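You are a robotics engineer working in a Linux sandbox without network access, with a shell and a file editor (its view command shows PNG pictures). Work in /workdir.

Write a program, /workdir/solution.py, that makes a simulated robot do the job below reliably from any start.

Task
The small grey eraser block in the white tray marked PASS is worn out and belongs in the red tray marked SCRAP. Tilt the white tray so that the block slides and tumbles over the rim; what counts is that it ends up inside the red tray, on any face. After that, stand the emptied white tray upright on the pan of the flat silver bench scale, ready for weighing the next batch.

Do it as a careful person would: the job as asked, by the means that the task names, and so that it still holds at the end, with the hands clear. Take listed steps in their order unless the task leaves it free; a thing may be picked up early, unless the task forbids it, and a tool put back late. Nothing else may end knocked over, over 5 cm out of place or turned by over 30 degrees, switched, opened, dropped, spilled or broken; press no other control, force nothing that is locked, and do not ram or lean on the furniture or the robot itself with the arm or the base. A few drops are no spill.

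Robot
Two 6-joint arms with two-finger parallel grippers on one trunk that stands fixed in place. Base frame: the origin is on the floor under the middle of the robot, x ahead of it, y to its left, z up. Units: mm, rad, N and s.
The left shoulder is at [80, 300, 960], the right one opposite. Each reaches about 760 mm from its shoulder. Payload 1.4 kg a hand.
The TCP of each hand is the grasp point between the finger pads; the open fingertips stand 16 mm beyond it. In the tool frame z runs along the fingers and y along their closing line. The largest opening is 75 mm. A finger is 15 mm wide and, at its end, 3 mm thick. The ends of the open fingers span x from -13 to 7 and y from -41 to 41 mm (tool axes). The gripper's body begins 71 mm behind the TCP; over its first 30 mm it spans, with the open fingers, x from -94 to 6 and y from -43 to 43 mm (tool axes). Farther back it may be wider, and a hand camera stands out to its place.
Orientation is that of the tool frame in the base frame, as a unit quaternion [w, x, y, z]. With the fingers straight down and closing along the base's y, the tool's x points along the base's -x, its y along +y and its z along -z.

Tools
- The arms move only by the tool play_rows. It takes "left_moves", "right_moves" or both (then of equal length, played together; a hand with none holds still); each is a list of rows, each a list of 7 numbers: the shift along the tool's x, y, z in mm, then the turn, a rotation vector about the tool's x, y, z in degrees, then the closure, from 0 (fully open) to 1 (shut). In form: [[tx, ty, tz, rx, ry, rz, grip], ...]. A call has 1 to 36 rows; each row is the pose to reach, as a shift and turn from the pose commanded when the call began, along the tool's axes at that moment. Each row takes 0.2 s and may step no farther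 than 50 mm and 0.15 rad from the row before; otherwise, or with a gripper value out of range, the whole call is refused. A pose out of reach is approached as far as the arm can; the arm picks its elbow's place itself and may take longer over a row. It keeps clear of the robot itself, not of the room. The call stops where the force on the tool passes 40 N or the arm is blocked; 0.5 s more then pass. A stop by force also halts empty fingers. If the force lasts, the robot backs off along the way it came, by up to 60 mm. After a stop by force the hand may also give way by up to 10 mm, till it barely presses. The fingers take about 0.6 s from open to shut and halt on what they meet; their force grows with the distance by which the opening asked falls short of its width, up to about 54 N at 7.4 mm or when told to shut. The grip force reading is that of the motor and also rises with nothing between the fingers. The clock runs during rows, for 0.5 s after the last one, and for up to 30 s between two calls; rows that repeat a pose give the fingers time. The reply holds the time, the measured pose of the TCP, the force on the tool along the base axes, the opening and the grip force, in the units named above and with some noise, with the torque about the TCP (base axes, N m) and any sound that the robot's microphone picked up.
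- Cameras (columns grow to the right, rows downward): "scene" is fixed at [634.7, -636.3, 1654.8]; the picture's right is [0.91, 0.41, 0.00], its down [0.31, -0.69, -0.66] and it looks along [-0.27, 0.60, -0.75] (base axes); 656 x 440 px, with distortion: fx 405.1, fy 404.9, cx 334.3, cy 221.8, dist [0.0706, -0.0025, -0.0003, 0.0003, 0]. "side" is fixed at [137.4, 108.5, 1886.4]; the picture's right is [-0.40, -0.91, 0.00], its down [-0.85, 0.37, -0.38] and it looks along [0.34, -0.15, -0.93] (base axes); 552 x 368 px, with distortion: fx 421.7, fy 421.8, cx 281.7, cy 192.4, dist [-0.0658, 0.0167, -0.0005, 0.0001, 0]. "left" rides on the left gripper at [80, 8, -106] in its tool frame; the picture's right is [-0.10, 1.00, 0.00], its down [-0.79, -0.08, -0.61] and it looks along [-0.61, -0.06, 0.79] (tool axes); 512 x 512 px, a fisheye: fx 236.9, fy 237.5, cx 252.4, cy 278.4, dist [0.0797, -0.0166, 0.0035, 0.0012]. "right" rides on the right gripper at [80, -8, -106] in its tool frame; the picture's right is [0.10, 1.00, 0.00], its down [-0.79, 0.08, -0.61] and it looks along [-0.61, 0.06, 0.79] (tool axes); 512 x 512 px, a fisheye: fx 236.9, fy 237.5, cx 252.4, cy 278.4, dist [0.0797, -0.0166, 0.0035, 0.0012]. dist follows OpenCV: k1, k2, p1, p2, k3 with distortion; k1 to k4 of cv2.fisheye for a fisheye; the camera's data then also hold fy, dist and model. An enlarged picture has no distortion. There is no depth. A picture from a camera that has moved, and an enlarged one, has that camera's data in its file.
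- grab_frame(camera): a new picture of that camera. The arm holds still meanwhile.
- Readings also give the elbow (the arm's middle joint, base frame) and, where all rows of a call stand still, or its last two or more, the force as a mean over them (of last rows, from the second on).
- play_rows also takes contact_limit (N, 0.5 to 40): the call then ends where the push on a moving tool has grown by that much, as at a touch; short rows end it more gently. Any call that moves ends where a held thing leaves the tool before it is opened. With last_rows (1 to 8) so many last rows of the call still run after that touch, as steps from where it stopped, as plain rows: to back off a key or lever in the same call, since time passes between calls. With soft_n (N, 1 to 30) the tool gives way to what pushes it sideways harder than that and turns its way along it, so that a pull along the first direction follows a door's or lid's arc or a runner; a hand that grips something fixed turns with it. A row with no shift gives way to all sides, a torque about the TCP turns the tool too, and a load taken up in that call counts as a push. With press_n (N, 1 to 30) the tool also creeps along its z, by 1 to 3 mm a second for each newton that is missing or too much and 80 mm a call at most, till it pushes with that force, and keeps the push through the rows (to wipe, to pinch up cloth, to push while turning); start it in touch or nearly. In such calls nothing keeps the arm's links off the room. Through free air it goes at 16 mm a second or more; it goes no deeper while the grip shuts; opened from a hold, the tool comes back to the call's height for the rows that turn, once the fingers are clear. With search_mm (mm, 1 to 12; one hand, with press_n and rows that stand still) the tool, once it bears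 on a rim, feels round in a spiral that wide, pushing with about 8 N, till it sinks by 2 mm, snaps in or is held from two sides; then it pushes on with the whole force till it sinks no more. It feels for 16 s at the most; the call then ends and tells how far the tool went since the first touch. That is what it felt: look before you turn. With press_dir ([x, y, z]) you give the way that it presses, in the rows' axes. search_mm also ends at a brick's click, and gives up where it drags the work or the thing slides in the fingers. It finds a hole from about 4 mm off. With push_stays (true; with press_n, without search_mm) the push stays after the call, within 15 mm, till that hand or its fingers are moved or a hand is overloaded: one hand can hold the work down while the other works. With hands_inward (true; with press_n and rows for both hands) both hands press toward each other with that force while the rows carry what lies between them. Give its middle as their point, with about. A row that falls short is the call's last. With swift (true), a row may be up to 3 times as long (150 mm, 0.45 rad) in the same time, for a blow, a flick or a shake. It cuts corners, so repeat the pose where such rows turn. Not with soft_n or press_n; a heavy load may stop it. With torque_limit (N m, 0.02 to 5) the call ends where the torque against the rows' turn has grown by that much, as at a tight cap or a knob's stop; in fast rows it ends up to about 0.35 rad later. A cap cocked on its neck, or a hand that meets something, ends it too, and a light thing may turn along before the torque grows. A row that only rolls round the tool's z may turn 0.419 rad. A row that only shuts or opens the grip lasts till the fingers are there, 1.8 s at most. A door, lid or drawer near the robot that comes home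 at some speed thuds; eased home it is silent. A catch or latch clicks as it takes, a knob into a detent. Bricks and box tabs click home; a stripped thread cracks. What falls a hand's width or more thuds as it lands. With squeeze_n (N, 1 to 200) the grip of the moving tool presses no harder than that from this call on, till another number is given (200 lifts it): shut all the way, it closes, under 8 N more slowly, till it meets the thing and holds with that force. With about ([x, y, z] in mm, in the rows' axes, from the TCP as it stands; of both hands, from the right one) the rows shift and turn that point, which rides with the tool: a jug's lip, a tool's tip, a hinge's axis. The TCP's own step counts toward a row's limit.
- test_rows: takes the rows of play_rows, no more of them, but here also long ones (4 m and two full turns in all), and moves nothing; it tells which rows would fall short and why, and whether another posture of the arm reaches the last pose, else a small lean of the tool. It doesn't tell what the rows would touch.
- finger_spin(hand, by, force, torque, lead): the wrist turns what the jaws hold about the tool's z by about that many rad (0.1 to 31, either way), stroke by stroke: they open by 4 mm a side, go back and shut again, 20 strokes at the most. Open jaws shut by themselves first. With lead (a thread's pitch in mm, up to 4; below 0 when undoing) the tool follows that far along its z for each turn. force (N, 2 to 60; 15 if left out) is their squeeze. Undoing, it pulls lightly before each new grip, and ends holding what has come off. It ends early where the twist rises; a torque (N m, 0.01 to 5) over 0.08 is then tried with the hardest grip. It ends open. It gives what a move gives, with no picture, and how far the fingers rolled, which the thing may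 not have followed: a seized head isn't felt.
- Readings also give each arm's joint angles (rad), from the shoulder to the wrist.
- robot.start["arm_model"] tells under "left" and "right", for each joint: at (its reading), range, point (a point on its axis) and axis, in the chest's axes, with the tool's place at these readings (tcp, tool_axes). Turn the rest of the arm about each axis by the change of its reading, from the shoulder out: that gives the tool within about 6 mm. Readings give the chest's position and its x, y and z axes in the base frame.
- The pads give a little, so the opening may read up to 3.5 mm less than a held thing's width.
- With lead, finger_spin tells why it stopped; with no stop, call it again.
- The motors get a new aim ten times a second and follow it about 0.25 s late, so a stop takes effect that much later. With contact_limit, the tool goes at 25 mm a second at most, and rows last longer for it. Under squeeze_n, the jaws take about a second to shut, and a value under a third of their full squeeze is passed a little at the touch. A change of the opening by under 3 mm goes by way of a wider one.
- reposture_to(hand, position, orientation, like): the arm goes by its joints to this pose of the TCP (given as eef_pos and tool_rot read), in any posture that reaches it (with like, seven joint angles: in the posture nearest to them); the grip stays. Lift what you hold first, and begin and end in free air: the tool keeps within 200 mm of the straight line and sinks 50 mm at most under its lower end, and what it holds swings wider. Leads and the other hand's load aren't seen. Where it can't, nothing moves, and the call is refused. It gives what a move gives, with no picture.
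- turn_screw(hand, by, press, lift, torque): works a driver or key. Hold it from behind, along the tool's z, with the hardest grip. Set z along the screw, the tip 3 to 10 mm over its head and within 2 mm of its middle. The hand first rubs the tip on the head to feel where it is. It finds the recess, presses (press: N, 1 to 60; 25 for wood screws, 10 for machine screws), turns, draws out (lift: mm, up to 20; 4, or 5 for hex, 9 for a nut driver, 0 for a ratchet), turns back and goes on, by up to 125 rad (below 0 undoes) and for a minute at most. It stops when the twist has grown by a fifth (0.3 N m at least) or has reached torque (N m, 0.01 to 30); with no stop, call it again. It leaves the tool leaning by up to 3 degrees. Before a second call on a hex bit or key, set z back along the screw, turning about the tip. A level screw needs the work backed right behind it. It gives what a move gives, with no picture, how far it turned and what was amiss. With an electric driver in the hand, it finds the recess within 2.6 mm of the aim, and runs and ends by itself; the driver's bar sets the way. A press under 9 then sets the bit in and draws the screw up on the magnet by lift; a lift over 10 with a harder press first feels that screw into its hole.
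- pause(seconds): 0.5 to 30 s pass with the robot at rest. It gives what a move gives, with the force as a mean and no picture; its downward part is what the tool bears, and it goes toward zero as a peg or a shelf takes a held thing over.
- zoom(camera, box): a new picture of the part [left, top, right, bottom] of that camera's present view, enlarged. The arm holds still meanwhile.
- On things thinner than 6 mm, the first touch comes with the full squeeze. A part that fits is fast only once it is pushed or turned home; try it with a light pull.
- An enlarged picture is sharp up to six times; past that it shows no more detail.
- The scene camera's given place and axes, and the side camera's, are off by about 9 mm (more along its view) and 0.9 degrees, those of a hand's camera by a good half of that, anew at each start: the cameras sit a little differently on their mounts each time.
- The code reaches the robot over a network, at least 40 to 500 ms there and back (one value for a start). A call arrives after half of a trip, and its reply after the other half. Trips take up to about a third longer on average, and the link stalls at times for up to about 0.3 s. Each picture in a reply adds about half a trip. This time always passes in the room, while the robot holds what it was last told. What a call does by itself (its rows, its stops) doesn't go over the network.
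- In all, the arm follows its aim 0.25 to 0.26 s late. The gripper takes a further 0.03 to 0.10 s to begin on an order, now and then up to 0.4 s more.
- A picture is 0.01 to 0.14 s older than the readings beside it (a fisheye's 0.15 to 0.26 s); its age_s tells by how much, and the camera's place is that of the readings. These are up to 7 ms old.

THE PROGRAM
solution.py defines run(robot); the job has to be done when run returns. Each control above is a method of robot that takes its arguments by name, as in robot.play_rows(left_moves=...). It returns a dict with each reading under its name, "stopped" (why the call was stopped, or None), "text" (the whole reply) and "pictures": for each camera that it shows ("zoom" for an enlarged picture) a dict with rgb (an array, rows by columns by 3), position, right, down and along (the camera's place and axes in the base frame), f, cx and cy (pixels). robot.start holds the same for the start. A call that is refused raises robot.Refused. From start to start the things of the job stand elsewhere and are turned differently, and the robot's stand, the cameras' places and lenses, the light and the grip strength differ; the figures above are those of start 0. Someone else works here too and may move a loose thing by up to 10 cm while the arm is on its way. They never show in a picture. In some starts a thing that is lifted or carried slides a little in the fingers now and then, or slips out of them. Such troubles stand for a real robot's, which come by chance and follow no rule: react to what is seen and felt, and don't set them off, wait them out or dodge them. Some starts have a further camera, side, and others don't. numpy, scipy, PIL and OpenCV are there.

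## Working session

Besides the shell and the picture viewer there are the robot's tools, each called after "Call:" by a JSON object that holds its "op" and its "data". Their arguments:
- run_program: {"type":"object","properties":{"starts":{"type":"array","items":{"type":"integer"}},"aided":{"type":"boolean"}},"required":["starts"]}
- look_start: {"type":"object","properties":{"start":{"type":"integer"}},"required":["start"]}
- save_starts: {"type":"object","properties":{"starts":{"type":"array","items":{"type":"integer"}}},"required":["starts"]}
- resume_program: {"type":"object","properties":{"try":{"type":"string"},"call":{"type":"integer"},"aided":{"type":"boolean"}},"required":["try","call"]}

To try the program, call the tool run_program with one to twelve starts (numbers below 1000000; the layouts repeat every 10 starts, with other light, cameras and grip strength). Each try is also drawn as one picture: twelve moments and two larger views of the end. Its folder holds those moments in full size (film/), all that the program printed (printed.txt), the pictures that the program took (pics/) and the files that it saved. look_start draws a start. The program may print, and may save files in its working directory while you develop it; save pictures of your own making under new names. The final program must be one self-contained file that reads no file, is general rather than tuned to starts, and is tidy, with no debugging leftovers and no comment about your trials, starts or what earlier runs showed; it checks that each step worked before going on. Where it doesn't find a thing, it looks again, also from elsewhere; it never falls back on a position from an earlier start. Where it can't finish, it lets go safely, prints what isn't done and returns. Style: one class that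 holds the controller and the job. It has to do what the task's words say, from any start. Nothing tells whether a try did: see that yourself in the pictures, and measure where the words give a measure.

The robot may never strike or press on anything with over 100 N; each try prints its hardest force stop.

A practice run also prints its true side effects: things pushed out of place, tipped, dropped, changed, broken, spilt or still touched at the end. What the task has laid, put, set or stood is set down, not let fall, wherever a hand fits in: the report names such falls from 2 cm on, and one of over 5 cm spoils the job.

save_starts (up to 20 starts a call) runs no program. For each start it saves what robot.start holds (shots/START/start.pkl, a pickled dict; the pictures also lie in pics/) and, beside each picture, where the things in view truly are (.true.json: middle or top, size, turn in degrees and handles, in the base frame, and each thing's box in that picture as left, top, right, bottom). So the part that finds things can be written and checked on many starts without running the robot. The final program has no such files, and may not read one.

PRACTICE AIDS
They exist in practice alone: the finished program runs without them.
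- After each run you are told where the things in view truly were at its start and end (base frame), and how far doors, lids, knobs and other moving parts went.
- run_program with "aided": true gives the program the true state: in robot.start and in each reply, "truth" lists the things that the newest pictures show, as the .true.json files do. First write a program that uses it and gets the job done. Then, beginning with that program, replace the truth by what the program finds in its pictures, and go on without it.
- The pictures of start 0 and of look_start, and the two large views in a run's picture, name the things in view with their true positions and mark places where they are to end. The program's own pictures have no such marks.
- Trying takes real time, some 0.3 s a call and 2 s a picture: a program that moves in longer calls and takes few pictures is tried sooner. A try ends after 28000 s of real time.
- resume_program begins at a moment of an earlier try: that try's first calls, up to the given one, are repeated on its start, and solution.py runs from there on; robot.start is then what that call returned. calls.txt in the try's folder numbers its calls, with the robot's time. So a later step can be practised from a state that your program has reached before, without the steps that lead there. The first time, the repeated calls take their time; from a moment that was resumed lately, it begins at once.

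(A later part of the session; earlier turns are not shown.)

Call:
{"op": "run_program", "data": {"starts": [76,84,80], "aided": true}}

```text
start 76: the program ran to its end; ended at 421 s after 273 calls; force stops 0; side effects: none; picture: runs/016_start76/film.png
truly, at the start (base frame, mm): deck eraser block middle [500.0, -100.0, 921.0], turned -90.0 degrees; parts tray middle [439.0, -288.0, 917.0], turned -37.0 degrees; parts tray middle [500.0, -100.0, 917.0], turned -90.0 degrees; bench scale pan top [508.0, 130.0, 918.0], turned -90.0 degrees; bench scale tare button middle [404.0, 75.0, 919.0], slid to -0.0 (shut 0.0, open 2.0); bench scale middle [490.0, 130.0, 909.0], turned -90.0 degrees; main switch middle [347.0, 599.0, 800.0], turned to 90.0 degrees (shut 0.0, open 90.0); dust roller middle [710.0, 299.0, 912.0], turned -90.0 degrees
truly, at the end (base frame, mm): deck eraser block middle [440.0, -288.0, 921.0], turned 118.0 degrees; parts tray middle [438.0, -286.0, 917.0], turned -37.0 degrees; parts tray middle [503.0, 121.0, 935.0], turned -89.0 degrees; bench scale pan top [508.0, 130.0, 918.0], turned -90.0 degrees; bench scale tare button middle [404.0, 75.0, 919.0], slid to -0.0 (shut 0.0, open 2.0); bench scale middle [490.0, 130.0, 909.0], turned -90.0 degrees; suction cup middle [660.0, -260.0, 920.0], turned 10.0 degrees; dust roller middle [710.0, 299.0, 912.0], turned -90.0 degrees; test coupon middle [680.0, -140.0, 901.0], turned -104.0 degrees; torn suction cup middle [700.0, -330.0, 920.0], turned 10.0 degrees
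truly, parts that move: bench scale tare button slides from 0 (shut) to 2 (open) mm: -0 at the start, -0 to -0 on the way, -0 at the end; main switch turns from 0 (shut) to 90 (open) degrees: 90 at the start, 90 to 90 on the way, 90 at the end; dust roller drum turns from 0 (shut) to 360 (open) degrees: -0 at the start, -0 to -0 on the way, -0 at the end; number pad ok key slides from 0 (shut) to 2 (open) mm: -0 at the start, -0 to -0 on the way, -0 at the end
120.9 Trouble: the scale is not in view.
174.3 Trouble: the scale is not in view.
275.4 Trouble: not found: scale.
302.8 Trouble: not found: scale.
331.7 Trouble: not found: scale.
360.2 Trouble: not found: scale.
413.4 Done.

start 84: the program ran to its end; ended at 194 s after 110 calls; force stops 0; side effects: none; picture: runs/016_start84/film.png
truly, at the start (base frame, mm): deck eraser block middle [600.0, 50.0, 921.0], turned -90.0 degrees; parts tray middle [540.0, -259.0, 917.0], turned 83.0 degrees; parts tray middle [600.0, 50.0, 917.0], turned -90.0 degrees; bench scale pan top [608.0, 280.0, 918.0], turned -90.0 degrees; bench scale tare button middle [504.0, 225.0, 919.0], slid to -0.0 (shut 0.0, open 2.0); bench scale middle [590.0, 280.0, 909.0], turned -90.0 degrees; dust roller middle [810.0, 449.0, 912.0], turned -90.0 degrees; test coupon middle [810.0, 150.0, 901.0], turned -82.0 degrees
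truly, at the end (base frame, mm): deck eraser block middle [550.0, -258.0, 921.0], turned 105.0 degrees; parts tray middle [539.0, -257.0, 917.0], turned 83.0 degrees; parts tray middle [615.0, 279.0, 935.0], turned -91.0 degrees; bench scale pan top [608.0, 280.0, 918.0], turned -90.0 degrees; bench scale tare button middle [504.0, 225.0, 919.0], slid to -0.0 (shut 0.0, open 2.0); bench scale middle [590.0, 280.0, 909.0], turned -90.0 degrees
truly, parts that move: bench scale tare button slides from 0 (shut) to 2 (open) mm: -0 at the start, -0 to -0 on the way, -0 at the end; dust roller drum turns from 0 (shut) to 360 (open) degrees: -0 at the start, -0 to -0 on the way, -0 at the end
188.1 Done.

start 80: the program ran to its end; ended at 184 s after 95 calls; force stops 0; side effects: none; picture: runs/016_start80/film.png
truly, at the start (base frame, mm): deck eraser block middle [500.0, 50.0, 921.0], turned -90.0 degrees; parts tray middle [542.0, -292.0, 917.0], turned -110.0 degrees; parts tray middle [500.0, 50.0, 917.0], turned -90.0 degrees; bench scale pan top [508.0, 280.0, 918.0], turned -90.0 degrees; bench scale tare button middle [404.0, 225.0, 919.0], slid to -0.0 (shut 0.0, open 2.0); bench scale middle [490.0, 280.0, 909.0], turned -90.0 degrees; suction cup middle [660.0, -110.0, 920.0], turned 10.0 degrees; torn suction cup middle [700.0, -180.0, 920.0], turned 10.0 degrees; dust roller middle [710.0, 449.0, 912.0], turned -90.0 degrees; test coupon middle [710.0, 150.0, 901.0], turned -82.0 degrees
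truly, at the end (base frame, mm): deck eraser block middle [569.0, -266.0, 936.0], turned -162.0 degrees; parts tray middle [542.0, -292.0, 917.0], turned -110.0 degrees; parts tray middle [508.0, 278.0, 935.0], turned -90.0 degrees; bench scale pan top [508.0, 280.0, 918.0], turned -90.0 degrees; bench scale tare button middle [404.0, 225.0, 919.0], slid to -0.0 (shut 0.0, open 2.0); bench scale middle [490.0, 280.0, 909.0], turned -90.0 degrees; suction cup middle [660.0, -110.0, 920.0], turned 10.0 degrees; torn suction cup middle [700.0, -180.0, 920.0], turned 10.0 degrees; test coupon middle [710.0, 150.0, 901.0], turned -82.0 degrees
truly, parts that move: bench scale tare button slides from 0 (shut) to 2 (open) mm: -0 at the start, -0 to -0 on the way, -0 at the end; exposure timer turns from 0 (shut) to 180 (open) degrees: 0 at the start, 0 to 0 on the way, 0 at the end; exposure box start button slides from 0 (shut) to 4 (open) mm: -0 at the start, -0 to -0 on the way, -0 at the end; dust roller drum turns from 0 (shut) to 360 (open) degrees: -0 at the start, -0 to -0 on the way, -0 at the end
110.9 Trouble: the white tray was moved.
176.5 Done.
```

```bash
cd /workdir && ls && ls runs | tail -20 && cat dev/build.sh && wc -l dev/*.py && cat runs/016_start80/trace.txt | tail -80
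```

```text
dev
pics
runs
shots
solution.py
start0
014_start57
014_start58
014_start59
014_start60
014_start62
014_start63
014_start64
014_start65
015_start66
015_start67
015_start68
015_start69
015_start70
015_start72
015_start73
015_start74
015_start75
016_start76
016_start80
016_start84
#!/bin/bash
cd /workdir; cat dev/lib.py dev/plan.py dev/job.py > dev/clean.py
if [ "$1" = final ]; then cp dev/clean.py solution.py; else cat dev/clean.py dev/log.py > solution.py; fi
python3 -c "import ast;ast.parse(open('solution.py').read())"; wc -l solution.py
     8 dev/all.py
    70 dev/base.py
  1013 dev/clean.py
    14 dev/ctl2.py
   138 dev/ctl3.py
    35 dev/det.py
   458 dev/job.py
    54 dev/kin.py
   475 dev/lib.py
    61 dev/log.py
    14 dev/mont.py
    17 dev/pics.py
    80 dev/plan.py
    45 dev/plan1.py
    16 dev/sum.py
    22 dev/view.py
   150 dev/vis.py
  2670 total
124.2 fit white tray find<survey sup 0.29 like 0.92 at [416.9 282.9 907.4] moved [-6.1  3.9  7.4] [-1.1 -0.1 -1.9]
124.2 fit white tray find<survey sup 0.21 like 0.00 at [ 549.  -282.1  899.8] moved [ 3.  -0.1 -0.2] [ 1.1 -0.3  1.3]
124.2 fit white tray find<survey sup 0.21 like 0.00 at [870.4 660.2 895.6] moved [ 0.4  3.2 -4.4] [0.1 2.2 2.6]
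   pic left zoom look<find<survey [('deck ', [569.0, -266.0, 936.0], -162.0, 39), ('parts', [542.0, -292.0, 917.0], -110.0, 0), ('parts', [462.0, 10.0, 917.0], -88.0, 0), ('bench', [490.0, 280.0, 909.0], -90.0, 0)]
124.2 fit white tray find<survey sup 0.79 like 1.00 at [467.7  12.8 897.4] moved [ 1.4 -0.7 -2.9] [ 0.   0.1 -0.1]
124.2 block find<survey None
136.3 play_rows move<move_tool<pick<weigh<take_step left n=10 at [452.9, 80.6, 997.3] F [-8.0, 5.2, -4.6] gap 38.0 0.0 
   pic left left look<sight<sight<pick<weigh [('deck ', [569.0, -266.0, 936.0], -162.0, 39), ('parts', [542.0, -292.0, 917.0], -110.0, 0), ('parts', [462.0, 10.0, 917.0], -88.0, 0), ('bench', [490.0, 280.0, 909.0], -90.0, 0)]
136.3 fit white tray sight<sight<pick<weigh<take_step sup 0.69 like 1.00 at [462.7  13.8 899.5] moved [-1.6 -3.1 -0.8] [-0.3 -0.1 -0.2] narrow 0.69
140.8 play_rows move<settle<pick<weigh<take_step left n=4 at [452.9, 81.8, 951.6] F [6.0, -4.2, 1.6] gap 38.0 0.0 
141.7 play_rows move<settle<pick<weigh<take_step left n=1 at [452.6, 81.5, 957.5] F [5.7, -3.3, 0.9] gap 38.0 0.1 
142.5 play_rows move<settle<pick<weigh<take_step left n=1 at [452.2, 80.8, 959.2] F [-3.7, 2.1, -3.4] gap 38.0 0.1 
   pic left left look<sight<sight<pick<weigh [('deck ', [569.0, -266.0, 936.0], -162.0, 39), ('parts', [542.0, -292.0, 917.0], -110.0, 0), ('parts', [462.0, 10.0, 917.0], -88.0, 0), ('bench', [490.0, 280.0, 909.0], -90.0, 0)]
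142.5 fit white tray sight<sight<pick<weigh<take_step sup 0.69 like 1.00 at [462.8  14.4 900.1] moved [0.5 0.4 0.6] [ 0.  -0.2  0.1] narrow 0.69
146.6 play_rows move<settle<pick<weigh<take_step left n=4 at [453.6, 80.2, 926.6] F [4.4, -1.7, 1.0] gap 38.0 0.0 
147.4 play_rows move<settle<pick<weigh<take_step left n=1 at [453.5, 81.6, 924.4] F [-4.4, 2.2, -1.9] gap 38.0 0.0 
148.9 play_rows move<set_fingers<pick<weigh<take_step left n=3 at [453.6, 81.1, 924.7] F [3.1, -1.7, 0.6] gap 2.3 54.2 
150.2 play_rows move<settle<pick<weigh<take_step left n=3 at [449.8, 84.3, 951.8] F [-7.4, 5.4, -3.9] gap 2.3 53.7 
   pic left left look<check_load<pick<weigh<take_step [('deck ', [569.0, -266.0, 936.0], -162.0, 39), ('parts', [542.0, -292.0, 917.0], -110.0, 0), ('parts', [458.0, 13.0, 945.0], -88.0, 1), ('bench', [490.0, 280.0, 909.0], -90.0, 0)]
150.2 fit white tray check_load<pick<weigh<take_step sup 0.63 like 1.00 at [458.3  17.1 926.7] moved [-1.5 -1.1 -1.6] [-0.1  0.6  0. ]
151.7 play_rows move<settle<carry<weigh<take_step left n=2 at [453.6, 81.6, 971.9] F [-1.4, 1.3, -0.2] gap 2.3 53.7 
152.6 play_rows move<settle<carry<weigh<take_step left n=1 at [453.8, 82.1, 971.4] F [-3.2, 1.9, -1.1] gap 2.3 54.4 
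156.6 play_rows move<follow<carry<weigh<take_step left n=17 at [505.1, 354.1, 967.8] F [-8.6, -1.7, -3.9] gap 2.3 53.9 
   pic left left look<check_load<weigh<take_step [('deck ', [569.0, -266.0, 936.0], -162.0, 39), ('parts', [542.0, -292.0, 917.0], -110.0, 0), ('parts', [510.0, 279.0, 962.0], -90.0, 0), ('bench', [490.0, 280.0, 909.0], -90.0, 0)]
156.6 fit white tray check_load<weigh<take_step sup 0.61 like 1.00 at [508.  284.7 942.4] moved [0.1 0.1 0.4] [-0.1 -0.1 -0.1]
156.6 fit scale sight<sight<sight_goal<weigh<take_step sup 0.85 like 0.45 at [488.7 283.2 896.7] moved [ 3.8 -1.  -4. ] [ 0.2 -0.7  0.3] narrow 0.85
156.6 fit scale find<sight_goal<weigh<take_step sup 0.00 like 0.45 at [618. 156. 900.] moved [-0.  0.  0.] [0. 0. 0.]
156.6 fit scale find<sight_goal<weigh<take_step sup 0.00 like 0.45 at [615. 261. 900.] moved [0. 0. 0.] [0. 0. 0.]
156.6 fit scale find<sight_goal<weigh<take_step sup 0.36 like 0.00 at [686.  530.  893.9] moved [-1.  11.  -6.1] [-0.2  0.4  1. ]
156.6 fit scale find<sight_goal<weigh<take_step sup 0.34 like 0.00 at [615.5 518.5 899.8] moved [-5.5 -0.5 -0.2] [-0.4 -1.8 -2.8]
156.6 fit scale find<sight_goal<weigh<take_step sup 0.41 like 0.00 at [733.1 688.1 900.2] moved [4.1 1.1 0.2] [-0.1  0.1  0.2]
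156.6 fit scale find<sight_goal<weigh<take_step sup 0.51 like 0.45 at [849.7 511.6 903.2] moved [  6.7 -10.4   3.2] [ 0.1 -0.2 -1. ]
   pic left zoom look<find<sight_goal<weigh<take_step [('deck ', [569.0, -266.0, 936.0], -162.0, 39), ('parts', [542.0, -292.0, 917.0], -110.0, 0), ('parts', [510.0, 280.0, 962.0], -90.0, 0), ('bench', [490.0, 280.0, 909.0], -90.0, 0)]
156.6 fit scale find<sight_goal<weigh<take_step sup 0.89 like 0.45 at [488.9 283.5 896.4] moved [ 0.2  0.3 -0.3] [-0.1  0.1  0. ]
   pic left zoom look<find<sight_goal<weigh<take_step [('deck ', [569.0, -266.0, 936.0], -162.0, 39), ('parts', [542.0, -292.0, 917.0], -110.0, 0), ('parts', [510.0, 280.0, 962.0], -90.0, 0), ('bench', [490.0, 280.0, 909.0], -90.0, 0)]
156.6 fit scale find<sight_goal<weigh<take_step sup 0.61 like 0.45 at [849.7 511.9 904.5] moved [-0.   0.3  1.4] [-1.  -1.5 -1. ]
160.2 play_rows move<move_tool<put<weigh<take_step left n=1 at [504.2, 353.4, 960.9] F [7.1, 1.6, 1.9] gap 2.3 54.3 
   pic left left look<check_load<put<weigh<take_step [('deck ', [569.0, -266.0, 936.0], -162.0, 39), ('parts', [542.0, -292.0, 917.0], -110.0, 0), ('parts', [509.0, 279.0, 954.0], -90.0, 0), ('bench', [490.0, 280.0, 909.0], -90.0, 0)]
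160.2 fit white tray check_load<put<weigh<take_step sup 0.62 like 1.00 at [505.5 284.1 935.7] moved [-0.3  0.4 -0.4] [ 0.  0. -0.]
161.5 play_rows move<settle<lower<put<weigh<take_step left n=1 at [504.0, 353.3, 947.1] F [6.1, 1.3, 0.7] gap 2.3 53.7 
162.3 play_rows move<settle<lower<put<weigh<take_step left n=1 at [504.3, 352.7, 952.9] F [5.6, -0.5, 0.6] gap 2.3 53.9 
163.6 play_rows move<settle<lower<put<weigh<take_step left n=3 at [503.5, 353.2, 943.1] F [6.0, -0.2, 3.0] gap 2.3 54.1 
164.6 play_rows move<settle<lower<put<weigh<take_step left n=1 at [503.6, 353.4, 942.6] F [3.0, 0.0, 3.7] gap 2.3 54.0 
166.5 play_rows move<set_fingers<lower<put<weigh<take_step left n=3 at [503.4, 352.8, 943.0] F [-0.3, -0.1, 1.0] gap 37.4 0.0 
167.8 play_rows move<settle<park<lower<put<weigh<take_step left n=3 at [505.0, 353.1, 982.9] F [-9.8, -2.9, -4.4] gap 37.4 0.0 
170.8 play_rows move<park<lower<put<weigh<take_step left n=12 at [273.7, 354.0, 1095.0] F [-0.3, -0.1, 2.9] gap 37.4 0.0 
172.7 play_rows move<park<survey right n=6 at [270.0, -353.2, 1095.6] F [1.2, 0.2, 3.3] gap 37.4 0.0 
174.6 play_rows move<park<survey left n=6 at [342.8, 240.0, 1130.2] F [0.7, 0.9, 0.6] gap 37.4 0.1 
176.5 play_rows move<park<survey right n=6 at [341.5, -243.5, 1132.4] F [-1.9, -2.2, -5.9] gap 37.4 0.1 
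   pic left left look<find<survey [('deck ', [569.0, -266.0, 936.0], -162.0, 39), ('parts', [542.0, -292.0, 917.0], -110.0, 0), ('parts', [508.0, 278.0, 935.0], -90.0, 0), ('bench', [490.0, 280.0, 909.0], -90.0, 0)]
176.5 fit scale find<survey sup 0.54 like 1.00 at [488.9 284.3 901.7] moved [20.9  2.3  1.7] [-0.9 -4.3  0.3]
176.5 fit scale find<survey sup 0.28 like 0.06 at [871.8 480.  913.2] moved [ 4.8 -9.  13.2] [-2.3 -5.6 -6.6]
176.5 fit scale find<survey sup 0.36 like 0.00 at [589.9 286.3 903.7] moved [ 4.9 -4.7  3.7] [-0.4  1.3 -4.2]
176.5 fit scale find<survey sup 0.44 like 0.00 at [533.6 261.2 899.8] moved [ 2.6  0.2 -0.2] [ 0.1  1.3 -0.5]
176.5 fit scale find<survey sup 0.42 like 0.00 at [534.2 307.3 898. ] moved [ 3.2 -4.7 -2. ] [-0.9  1.   1.2]
176.5 fit scale find<survey sup 0.31 like 0.00 at [611.  516.7 902.8] moved [ 5.  -2.3  2.8] [-1.5 -1.1 -1.2]
   pic left zoom look<find<survey [('deck ', [569.0, -266.0, 936.0], -162.0, 39), ('parts', [542.0, -292.0, 917.0], -110.0, 0), ('parts', [508.0, 278.0, 935.0], -90.0, 0), ('bench', [490.0, 280.0, 909.0], -90.0, 0)]
176.5 fit scale find<survey sup 0.72 like 1.00 at [492.3 284.9 898.6] moved [3.6 1.6 1.9] [-0.9 -4.5 -0.8]
176.5 fit red tray find<survey sup 0.28 like 0.00 at [519.4 284.9 899.6] moved [ 3.4 -0.1 -0.4] [0.3 2.  1.7]
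176.5 fit red tray find<survey sup 0.43 like 1.00 at [ 548.8 -277.6  901.7] moved [2.8 1.4 1.7] [ 1.6 -0.1 -0.1]
176.5 fit red tray find<survey sup 0.25 like 0.00 at [407.5 283.8 896.8] moved [ 2.5  1.8 -3.2] [-0.2 -0.7  1.8]
176.5 fit red tray find<survey sup 0.04 like 0.00 at [737.3 663.9 916.8] moved [-0.7  3.9 16.8] [ 2.1 -1.1 -0.5]
176.5 fit red tray find<survey sup 0.08 like 0.00 at [823.  431.7 910.2] moved [ 1.   2.7 10.2] [-1.2  0.8  0.3]
176.5 fit red tray find<survey sup 0.15 like 0.00 at [609.9 717.2 899.5] moved [-2.1  3.2 -0.5] [-0.9 -1.3 -0.7]
   pic left zoom look<find<survey [('deck ', [569.0, -266.0, 936.0], -162.0, 39), ('parts', [542.0, -292.0, 917.0], -110.0, 0), ('parts', [508.0, 278.0, 935.0], -90.0, 0), ('bench', [490.0, 280.0, 909.0], -90.0, 0)]
176.5 fit red tray find<survey sup 0.56 like 1.00 at [ 555.9 -287.7  897.7] moved [ 1.7 -1.1 -2.3] [0.2 0.7 0.5]
176.5 block find<survey [-16.3 -38.1]
   pic left zoom look<find<survey [('deck ', [569.0, -266.0, 936.0], -162.0, 39), ('parts', [542.0, -292.0, 917.0], -110.0, 0), ('parts', [508.0, 278.0, 935.0], -90.0, 0), ('bench', [490.0, 280.0, 909.0], -90.0, 0)]
176.5 fit red tray find<survey sup 0.53 like 1.00 at [ 551.5 -280.8  900.7] moved [ 2.6 -3.2 -1. ] [-0.8  0.8  0.1]
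176.5 fit white tray find<survey sup 0.34 like 0.00 at [397.5 283.3 906.4] moved [-4.5  4.3  6.4] [-0.2 -4.5 -1.5]
176.5 fit white tray find<survey sup 0.39 like 1.00 at [503.7 283.8 913.6] moved [-15.3   1.8  13.6] [-0.3 -0.3 -1.2]
176.5 fit white tray find<survey sup 0.20 like 1.00 at [737.6 655.5 900.2] moved [ 2.6 -1.5  0.2] [0.3 2.6 3.6]
176.5 fit white tray find<survey sup 0.20 like 0.00 at [ 734.2 -559.7  893.1] moved [ 5.2  4.3 -6.9] [5.1 0.3 0.1]
176.5 fit white tray find<survey sup 0.20 like 0.00 at [ 545.8 -274.5  901.4] moved [ 2.8 -4.5  1.4] [1.5 0.8 1.6]
176.5 fit white tray find<survey sup 0.19 like 0.00 at [848.1 647.  900.3] moved [ 2.1 -7.   0.3] [-1.5 -1.2 -0.8]
   pic left zoom look<find<survey [('deck ', [569.0, -266.0, 936.0], -162.0, 39), ('parts', [542.0, -292.0, 917.0], -110.0, 0), ('parts', [508.0, 278.0, 935.0], -90.0, 0), ('bench', [490.0, 280.0, 909.0], -90.0, 0)]
176.5 fit white tray find<survey sup 0.68 like 1.00 at [503.2 284.5 913.9] moved [-3.4  0.8 -0.9] [-0.5  1.  -0.2]
176.5 block find<survey None
PRINT Done.
offsets [array([-0. , -0.5, -0.2,  1.5,  1.6,  0.5]), array([ 0. , -0.6, -0.2,  6.2, -8.2, -1.5])] errors {'scene': [], 'side': [], 'left': [], 'right': []} cpu 52
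```

```bash
cd /workdir && cat dev/job.py
```

```text
# ---------------------------------------------------------------- the job

class TrayJob:
    def __init__(self, robot):
        self.robot = robot
        self.troubles = (RuntimeError, robot.Refused)
        chest = np.array(robot.start['chest position'])
        self.arms = {hand: arm_geometry(robot.start['arm_model'][hand], chest) for hand in ('left', 'right')}
        self.fixed_cameras = [name for name in ('scene', 'side') if name in robot.start['pictures']]
        self.reported, self.joints, self.gap = {}, {}, {}
        self.note(robot.start)
        self.aim = dict(self.joints)
        self.closure = {hand: 0.0 for hand in self.arms}
        self.sightings = {hand: [] for hand in self.arms}
        self.camera_errors = {camera: [] for camera in (*self.fixed_cameras, *self.arms)}
        self.found, self.grasps_tried = {}, []
        self.load = None
        self.poured = self.set_on_pan = False

    # ------------------------------------------------------------ moving

    def note(self, reply):
        self.pictures = {}
        for hand, arm in self.arms.items():
            pose = shift(*reply[f'{hand}_eef_pos'])
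            pose[:3, :3] = Rotation.from_quat(np.roll(reply[f'{hand}_tool_rot'], -1)).as_matrix()
            self.reported[hand] = pose
            self.joints[hand] = joints_for(with_offset(arm, 0), pose)
            self.gap[hand] = reply[f'{hand}_finger_gap']

    def tool(self, hand):
        return tool_pose(self.arms[hand], self.joints[hand])

    def move(self, hand, path, speed=150.0, spin=28.0, dwell=0):
        """Drive the joints through the path, at most that many mm and degrees a second."""
        arm = with_offset(self.arms[hand], 0)
        steps = [self.aim[hand]]
        for joints in path:
            joints = nearest_joints(arm, tool_pose(arm, joints), joints)
            poses = tool_pose(arm, np.linspace(steps[-1], joints, 21))
            rates = norm(to_vector(inv(poses[:-1]) @ poses[1:]).reshape(20, 2, 3), axis=2).max(0) * 20
            count = int(max(rates / [speed, spin]) / ROW_TIME) + 1
            steps += list(np.linspace(steps[-1], joints, count + 1)[1:])
        steps = np.array(steps[1:] + steps[-1:] * dwell)
        for batch in np.split(steps, range(36, len(steps), 36)):
            rows = to_vector(inv(tool_pose(arm, self.aim[hand])) @ tool_pose(arm, batch))
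            reply = self.robot.play_rows(**{f'{hand}_moves': [[*row, self.closure[hand]] for row in rows.tolist()]})
            self.note(reply)
            self.aim[hand] = batch[-1]
            if reply['stopped']:
                self.aim[hand] = self.joints[hand]
                raise RuntimeError(reply['stopped'])
            if distance(self.reported[hand], tool_pose(arm, batch[-1])) > 45:
                raise RuntimeError(f'the {hand} hand did not arrive')
            if self.load and not holds_wall(self.gap[self.load.hand]):
                raise RuntimeError('the tray has left the fingers')

    def move_tool(self, hand, poses, **pace):
        self.move(hand, self.joint_path(hand, poses), **pace)

    def joint_path(self, hand, poses):
        path = [self.aim[hand]]
        for pose in poses:
            path.append(nearest_joints(self.arms[hand], pose, path[-1]))
        return path[1:]

    def settle(self, hand, pose, tries=3, speed=50.0):
        """Go to a pose nearby, making up for what the soft joints trail behind their aim."""
        goal = nearest_joints(self.arms[hand], pose, self.joints[hand])
        for _ in range(tries):
            self.move(hand, [self.aim[hand] + goal - self.joints[hand]], speed=speed)
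            if distance(self.tool(hand), pose) < 2.5:
                break

    def set_fingers(self, hand, closure):
        self.closure[hand] = closure
        self.move(hand, [self.aim[hand]], dwell=2)

    def park(self, hand, posture=PARKED):
        """Rise clear of the things on the bench, then take the posture."""
        tool = self.tool(hand)
        for height in np.arange(CLEAR_HEIGHT, tool[2, 3], -12):
            with suppress(RuntimeError):
                self.settle(hand, raised(tool, height - tool[2, 3]), tries=1, speed=80.0)
                break
        posture = np.multiply(posture, [1 if hand == 'left' else -1, 1, 1, 1, 1, 1])
        if np.abs(self.aim[hand] - posture).max() > 0.1:
            self.move(hand, [posture])

    # ------------------------------------------------------------ looking

    def look(self, camera, box=None):
        if box is not None:
            picture = self.robot.zoom(camera=camera, box=box)['pictures']['zoom']
        else:
            if camera not in self.pictures:
                self.pictures[camera] = self.robot.grab_frame(camera=camera)['pictures'][camera]
            picture = self.pictures[camera]
        correction = self.tool(camera) @ inv(self.reported[camera]) if camera in self.arms else np.eye(4)
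        blockers = [arm_spheres(arm, self.joints[hand], self.gap[hand]) for hand, arm in self.arms.items()]
        return make_view(picture, correction, np.vstack(blockers))

    def look_past_load(self, camera, box=None):
        view = self.look(camera, box)
        if not self.load:
            return view
        return with_blockers(view, tray_spheres(self.tool(self.load.hand) @ inv(self.load.grasp)))

    def bias(self, camera):
        """The shift that sets a camera's findings right: its latest error, kept near the usual one."""
        errors = self.camera_errors[camera] or [np.zeros(2)]
        usual = np.median(errors, 0)
        return shift(*np.clip(errors[-1], usual - 15, usual + 15), 0)

    def place_of(self, shape):
        found = self.found[shape]
        return self.bias(found.camera) @ found.place if found.sighted is None else found.sighted

    def holds_block(self, tray):
        return tray in self.found and self.found[tray].block is not None

    def level_under(self, shape, pose):
        on_scale = shape is WHITE and SCALE in self.found and covers(SCALE, self.place_of(SCALE), pose[:3, 3])
        return BENCH + SCALE.height * on_scale

    def find(self, camera, shape, last_seen=None, least_score=0.42):
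        """Search a whole picture for a thing and confirm it in an enlargement; None if it isn't there."""
        view = self.look_past_load(camera)
        tilt = 1.0 if camera in self.fixed_cameras else 3.0
        doubt = np.array([8, 8, 12, tilt, tilt, 4])
        matches = [recognise(view, shape, guess, guess, doubt, 16) for guess in candidates(view, shape)]
        guesses = [] if last_seen is None else [inv(self.bias(camera)) @ last_seen]
        guesses += [pose for pose, score in sorted(matches, key=lambda match: -match[1])[:3] if score > 0.04]
        found = None
        for guess in guesses:
            pixels = project(view, ring(shape, guess, 35))
            box = np.clip([pixels.min(0), pixels.max(0)], 0, view['light'].shape[::-1])
            if least_score > 0.6 or np.any(box[1] - box[0] < 20):
                continue
            close = self.look_past_load(camera, box.astype(int).ravel().tolist())
            pose, score = recognise(close, shape, guess, guess, doubt, 22)
            if score > least_score:
                least_score, level = score, self.level_under(shape, self.bias(camera) @ pose)
                x, y, _ = along_ray(close['eye'], apply(pose, shape.height * UP), level + shape.height)
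                found = SimpleNamespace(camera=camera, view=view, place=shift(x, y, level) @ turn('z', yaw_of(pose)),
                                        sighted=None, block=None if shape is SCALE else block_in(close, pose))
        return found

    def survey(self):
        """Find the scale, both trays and the block; for what isn't seen, use the hands' cameras too."""
        last_seen = {shape: self.place_of(shape) for shape in self.found}
        self.found = {}
        for posture in (PARKED, *LOOKOUTS):
            for hand in self.arms:
                self.park(hand, posture)
            for camera in self.fixed_cameras + list(self.arms) * (posture is not PARKED):
                for shape in (SCALE, RED, WHITE):
                    if shape not in self.found or (shape is not SCALE and not self.block_seen()):
                        found = self.find(camera, shape, last_seen.get(shape))
                        if found and (shape not in self.found or found.block is not None):
                            self.found[shape] = found
                if len(self.found) == 3 and self.block_seen():
                    return
        for hand in self.arms:
            self.park(hand)
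        missing = [shape.name for shape in (SCALE, RED, WHITE) if shape not in self.found]
        if missing:
            raise RuntimeError('not found: ' + ', '.join(missing))

    def block_seen(self):
        return self.holds_block(RED) or self.holds_block(WHITE)

    def sight(self, hand, shape, guess):
        """A thing's pose by the hand's camera, or None.

        The guess stands unless the picture fits clearly better farther off. Each sighting calibrates
        the arm, and tells the error of the camera that had found the thing.
        """
        arm, tool, view = self.arms[hand], self.tool(hand), self.look_past_load(hand)
        wrist = shift(*apply(tool, -arm.hand))
        pose, score = recognise(view, shape, guess, wrist, np.repeat((4, 1.5), 3), 20)
        wider = [recognise(view, shape, shift(*step, 0) @ guess, wrist, np.repeat((16, 3.5), 3), 58)
                 for step in product((0,) if self.load else (-50, 0, 50), repeat=2)]
        pose, score = max([(pose, score + 0.04), *wider], key=lambda match: match[1])
        if score < (0.17 if shape is SCALE else 0.28):
            return None
        in_tool = inv(tool) @ aligned(pose, guess)
        self.sightings[hand].append((self.joints[hand], in_tool, self.level_under(shape, pose)))
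        arm.offset = joint_offsets(arm, self.sightings[hand])
        pose, found = self.tool(hand) @ in_tool, self.found[shape]
        if found.sighted is None and found.camera in self.fixed_cameras and distance(pose, found.place) < 60:
            self.camera_errors[found.camera].append(pose[:2, 3] - found.place[:2, 3])
        found.sighted = pose
        return pose

    def sight_tray(self, hand, guess):
        tray = self.sight(hand, WHITE, guess)
        if tray is None:
            raise RuntimeError('the white tray is not where it was')
        return tray

    def sight_goal(self, shape):
        """Where the red tray or the scale is now. The loaded hand sees too little of the scale to be asked alone."""
        hand, before = self.load.hand, self.found[shape]
        sighted = self.sight(hand, shape, self.place_of(shape)) is not None
        if not sighted or shape is SCALE:
            now = self.find(before.camera, shape, self.place_of(shape), least_score=0.5)
            if now and distance(now.place, before.place) > 20:
                self.found[shape] = now
                self.sight(hand, shape, self.place_of(shape))
            elif not (now or sighted):
                raise RuntimeError(f'the {shape.name} is not in view')
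        return self.place_of(shape)

    def check_load(self):
        """Measure how the tray sits in the fingers."""
        tool = self.tool(self.load.hand)
        pose, support = fit(self.look(self.load.hand), WHITE, tool @ inv(self.load.grasp), tool,
                            np.array([6, 2, 6, 1.2, 2.8, 1.2]), 28)
        if support < 0.28:
            raise RuntimeError('the tray does not sit in the fingers as it should')
        self.load.grasp = inv(pose) @ tool

    # ------------------------------------------------------------ handling the white tray

    def pick(self, hand, tray, grasp):
        """Pinch a wall of the tray and lift it."""
        self.grasps_tried.append(tray @ grasp)
        self.closure[hand], self.set_on_pan = AJAR, False
        self.move_tool(hand, [raised(tray, LOOK_HEIGHT) @ grasp])
        expected = self.sight_tray(hand, tray)
        self.settle(hand, expected @ shift(0, 0, 38) @ grasp)
        tray = self.sight_tray(hand, expected)
        if distance(tray, expected) > 15:
            raise RuntimeError('the white tray was moved')
        self.settle(hand, tray @ grasp)
        self.set_fingers(hand, SHUT)
        if not holds_wall(self.gap[hand]):
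            raise RuntimeError("the fingers missed the tray's wall")
        self.load = SimpleNamespace(hand=hand, grasp=grasp, place=tray, block_y=0.0, trail=[])
        self.settle(hand, raised(tray, 30) @ grasp, tries=1)
        self.load.trail.append(self.aim[hand])
        self.check_load()

    def follow(self, path):
        """Move the loaded arm, keeping the way back."""
        self.load.trail += list(path)
        self.move(self.load.hand, path, speed=100.0, spin=20.0)

    def go_back(self):
        hand, trail = self.load.hand, self.load.trail
        if trail:
            nearest = norm(trail - self.aim[hand], axis=1).argmin()
            self.move(hand, trail[nearest::-1], speed=110.0, spin=22.0)

    def put(self, place):
        """Stand the held tray on the place, let go and leave."""
        self.move_tool(self.load.hand, [raised(place, 26) @ self.load.grasp], speed=60.0)
        self.check_load()
        self.lower(place)

    def lower(self, place):
        hand, grasp = self.load.hand, self.load.grasp
        self.settle(hand, raised(place, 12) @ grasp)
        self.settle(hand, raised(place, -2) @ grasp, tries=2, speed=30.0)
        self.load, self.found[WHITE].sighted = None, place
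        self.set_fingers(hand, AJAR)
        self.park(hand)

    def take_aim(self):
        """Measure the tilted tray and the block in it; return where the red tray is."""
        self.check_load()
        load = self.load
        block_y = block_sideways(self.look(load.hand), self.tool(load.hand) @ inv(load.grasp))
        load.block_y = load.block_y if block_y is None else block_y
        return self.sight_goal(RED)

    def tilt_over(self, *legs):
        arm = self.arms[self.load.hand]
        path, _ = tilt_path(arm, self.aim[self.load.hand], self.load.grasp, legs, self.load.block_y)
        if margin(arm, path).min() < -8:
            raise RuntimeError('the red tray is out of reach')
        return path

    def pour(self, hand, tray, grasp):
        """Tip the block into the red tray and stand the white one back."""
        self.pick(hand, tray, grasp)
        arm, place = self.arms[hand], self.load.place
        path = self.tilt_over((place, TILT_OVER_PLACE), (self.place_of(RED), TILT_OVER_RED))
        self.follow(path[:len(TILT_OVER_PLACE)])

        red = self.take_aim()
        for _ in range(3):
            self.follow(self.tilt_over((red, TILT_OVER_RED))[:2])
            expected, red = red, self.take_aim()
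            if distance(red, expected) < 20:
                break
        else:
            raise RuntimeError('the red tray keeps moving')

        path = self.tilt_over((red, TILT_OVER_RED[2:]))
        brink = tool_pose(arm, path[0])
        self.settle(hand, brink, tries=2)
        path = path[[1, 2, 2]] + self.aim[hand] - self.joints[hand]
        path[-1, 4] = np.copysign(arm.high[4], path[-1, 4])
        self.poured = True
        self.move(hand, path, spin=8.0, dwell=4)
        self.move_tool(hand, [raised(brink, 20)])
        self.go_back()
        self.put(place)

    def carry(self, goal):
        """Carry the tray level to above the goal, making up for the arm's sag."""
        hand, poses = self.load.hand, carry_poses(self.load.place, goal) @ self.load.grasp
        self.settle(hand, poses[0], tries=2)
        self.follow(np.array(self.joint_path(hand, poses)) + self.aim[hand] - self.joints[hand])

    def relocate(self, hand, tray, grasp, goal):
        """Stand the tray elsewhere on the bench."""
        self.pick(hand, tray, grasp)
        goal = shift(*(self.load.place[:2, 3] - tray[:2, 3]), 0) @ goal
        self.carry(goal)
        self.put(goal)

    def weigh(self, hand, tray, grasp, goal):
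        """Stand the tray on the scale's pan."""
        self.pick(hand, tray, grasp)
        self.carry(aligned(pan_pose(self.place_of(SCALE)), goal))
        self.check_load()
        self.put(aligned(pan_pose(self.sight_goal(SCALE)), goal))
        self.set_on_pan = True

    # ------------------------------------------------------------ choosing how

    def hindrance(self, tray, tool):
        """A cost for what is in the gripper's way; infinite for a grasp that was tried twice."""
        tried = sum(distance(tool, other) < 25 and norm(to_vector(inv(tool) @ other)[3:]) < 8
                    for other in self.grasps_tried)
        obstacles = [(shape, self.place_of(shape)) for shape in (RED, SCALE)]
        if self.holds_block(WHITE):
            obstacles.append((BLOCK, tray @ shift(*self.found[WHITE].block, 0)))
        depth = intrusion(tool, obstacles)
        return depth if depth < 9 and tried < 2 else np.inf

    def plan_pour(self, tray, least_margin):
        """Hand, tray frame with x to the pouring end, and grasp; None if no arm can do it from there."""
        plans = []
        for (hand, arm), spin, side in product(self.arms.items(), (0, 180), (1, -1)):
            start, grasp = tray @ turn('z', spin), grasp_pose(0, side, *POUR_PINCH)
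            joints = joints_for(arm, raised(start, [0, 30, LOOK_HEIGHT]) @ grasp)
            if margin(arm, joints).min() > least_margin:
                legs = [(start, TILT_OVER_PLACE), (self.place_of(RED), TILT_OVER_RED)]
                path, cost = tilt_path(arm, joints[1], grasp, legs)
                cost += 20 * self.hindrance(tray, start @ grasp)
                if margin(arm, path).min() > least_margin / 2 - 4 and cost < np.inf:
                    plans.append((cost, hand, start, grasp))
        return min(plans, key=lambda plan: plan[0])[1:] if plans else None

    def plan_carry(self, tray, goal, least_margin):
        """Hand, tray, grasp and goal for moving the tray level; None if no arm can."""
        plans = []
        for end in (goal, goal @ turn('z', 180)):
            poses = np.array([tray, raised(tray, LOOK_HEIGHT), *carry_poses(tray, end), end, raised(end, 45)])
            for (hand, arm), quarter, side, pinch in product(self.arms.items(), range(4), (1, -1), CARRY_PINCHES):
                grasp = grasp_pose(quarter, side, *pinch)
                room = margin(arm, joints_for(arm, poses @ grasp)).min()
                if room > least_margin:
                    cost = 3 * CARRY_PINCHES.index(pinch) - 5 * (quarter % 2) - min(room, 12)
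                    cost += 2 * (self.hindrance(tray, tray @ grasp) + self.hindrance(end, end @ grasp))
                    plans += [(cost, hand, tray, grasp, end)] if cost < np.inf else []
        return min(plans, key=lambda plan: plan[0])[1:] if plans else None

    def plan_weighing(self, tray, least_margin):
        return self.plan_carry(tray, pan_pose(self.place_of(SCALE)), least_margin)

    def free_places(self):
        """Bare places on the bench near the white tray, the nearest first."""
        found, tray = self.found[WHITE], upright(self.place_of(WHITE), BENCH)
        view, unbias = with_blockers(found.view, tray_spheres(found.place)), inv(self.bias(found.camera))
        footprint = grid(np.arange(-84, 85, 4.0), np.arange(-66, 67, 4.0), 0.0)
        steps = product(range(-60, 61, 20), range(-160, 161, 20), range(-90, 90, 15))
        for dx, dy, spin in sorted(steps, key=lambda step: norm(step)):
            place = shift(dx, dy, 0) @ tray @ turn('z', spin)
            points = apply(place, footprint)
            if not any(covers(shape, self.place_of(shape), points, 15).any() for shape in (RED, SCALE)):
                edges = np.hypot(*np.gradient(seen(view, 'light', apply(unbias, points))))
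                if np.sum(np.nan_to_num(edges)[~covers(WHITE, tray, points, 28)] > 0.09) < 10:
                    yield place

    # ------------------------------------------------------------ the steps

    def take_step(self, planner, step):
        """Take the step from where the tray stands, or else move the tray to where an arm can take it.

        Returns False if neither is possible.
        """
        tray = self.place_of(WHITE)
        for least_margin in (4, -3):
            plan = planner(tray, least_margin)
            if plan:
                step(*plan)
                return True
            for place in self.free_places():
                plan = planner(place, least_margin + 9) and self.plan_carry(tray, place, least_margin)
                if plan:
                    self.relocate(*plan)
                    return True
            self.grasps_tried.clear()
        print('Trouble: no arm reaches far enough.')
        return False

    def tray_emptied(self):
        return self.poured and (self.holds_block(RED) or not self.holds_block(WHITE))

    def tray_on_pan(self):
        """Whether the tray was set on the pan and stands in its middle, judged by one camera if possible."""
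        if not self.set_on_pan or WHITE not in self.found or SCALE not in self.found:
            return False
        camera = self.found[WHITE].camera
        if self.found[SCALE].camera != camera:
            self.found[SCALE] = self.find(camera, SCALE, self.place_of(SCALE)) or self.found[SCALE]
        off = inv(pan_pose(self.place_of(SCALE))) @ self.place_of(WHITE)
        return norm(off[:2, 3]) < 25 and abs(off[0, 1]) < 0.3

    def recover(self):
        """Stand a held tray back where it was, and take the hands clear."""
        if self.load and holds_wall(self.gap[self.load.hand]):
            with suppress(*self.troubles):
                self.go_back()
            with suppress(*self.troubles):
                self.lower(self.load.place)
        self.load = None
        for hand in self.arms:
            with suppress(*self.troubles):
                if self.closure[hand] == SHUT:
                    self.set_fingers(hand, AJAR)
                self.park(hand)

    def run(self):
        for _ in range(ROUNDS):
            try:
                self.survey()
                step = (self.plan_weighing, self.weigh) if self.tray_emptied() else (self.plan_pour, self.pour)
                if (self.tray_emptied() and self.tray_on_pan()) or not self.take_step(*step):
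                    break
            except self.troubles as trouble:
                print(f'Trouble: {trouble}.')
                self.recover()
        checks = {'the block is not seen in the red tray': self.holds_block(RED),
                  'the white tray is not on the scale': self.tray_on_pan()}
        undone = [what for what, done in checks.items() if not done]
        print(f"Not done: {'; '.join(undone)}." if undone else 'Done.')


def run(robot):
    TrayJob(robot).run()
```

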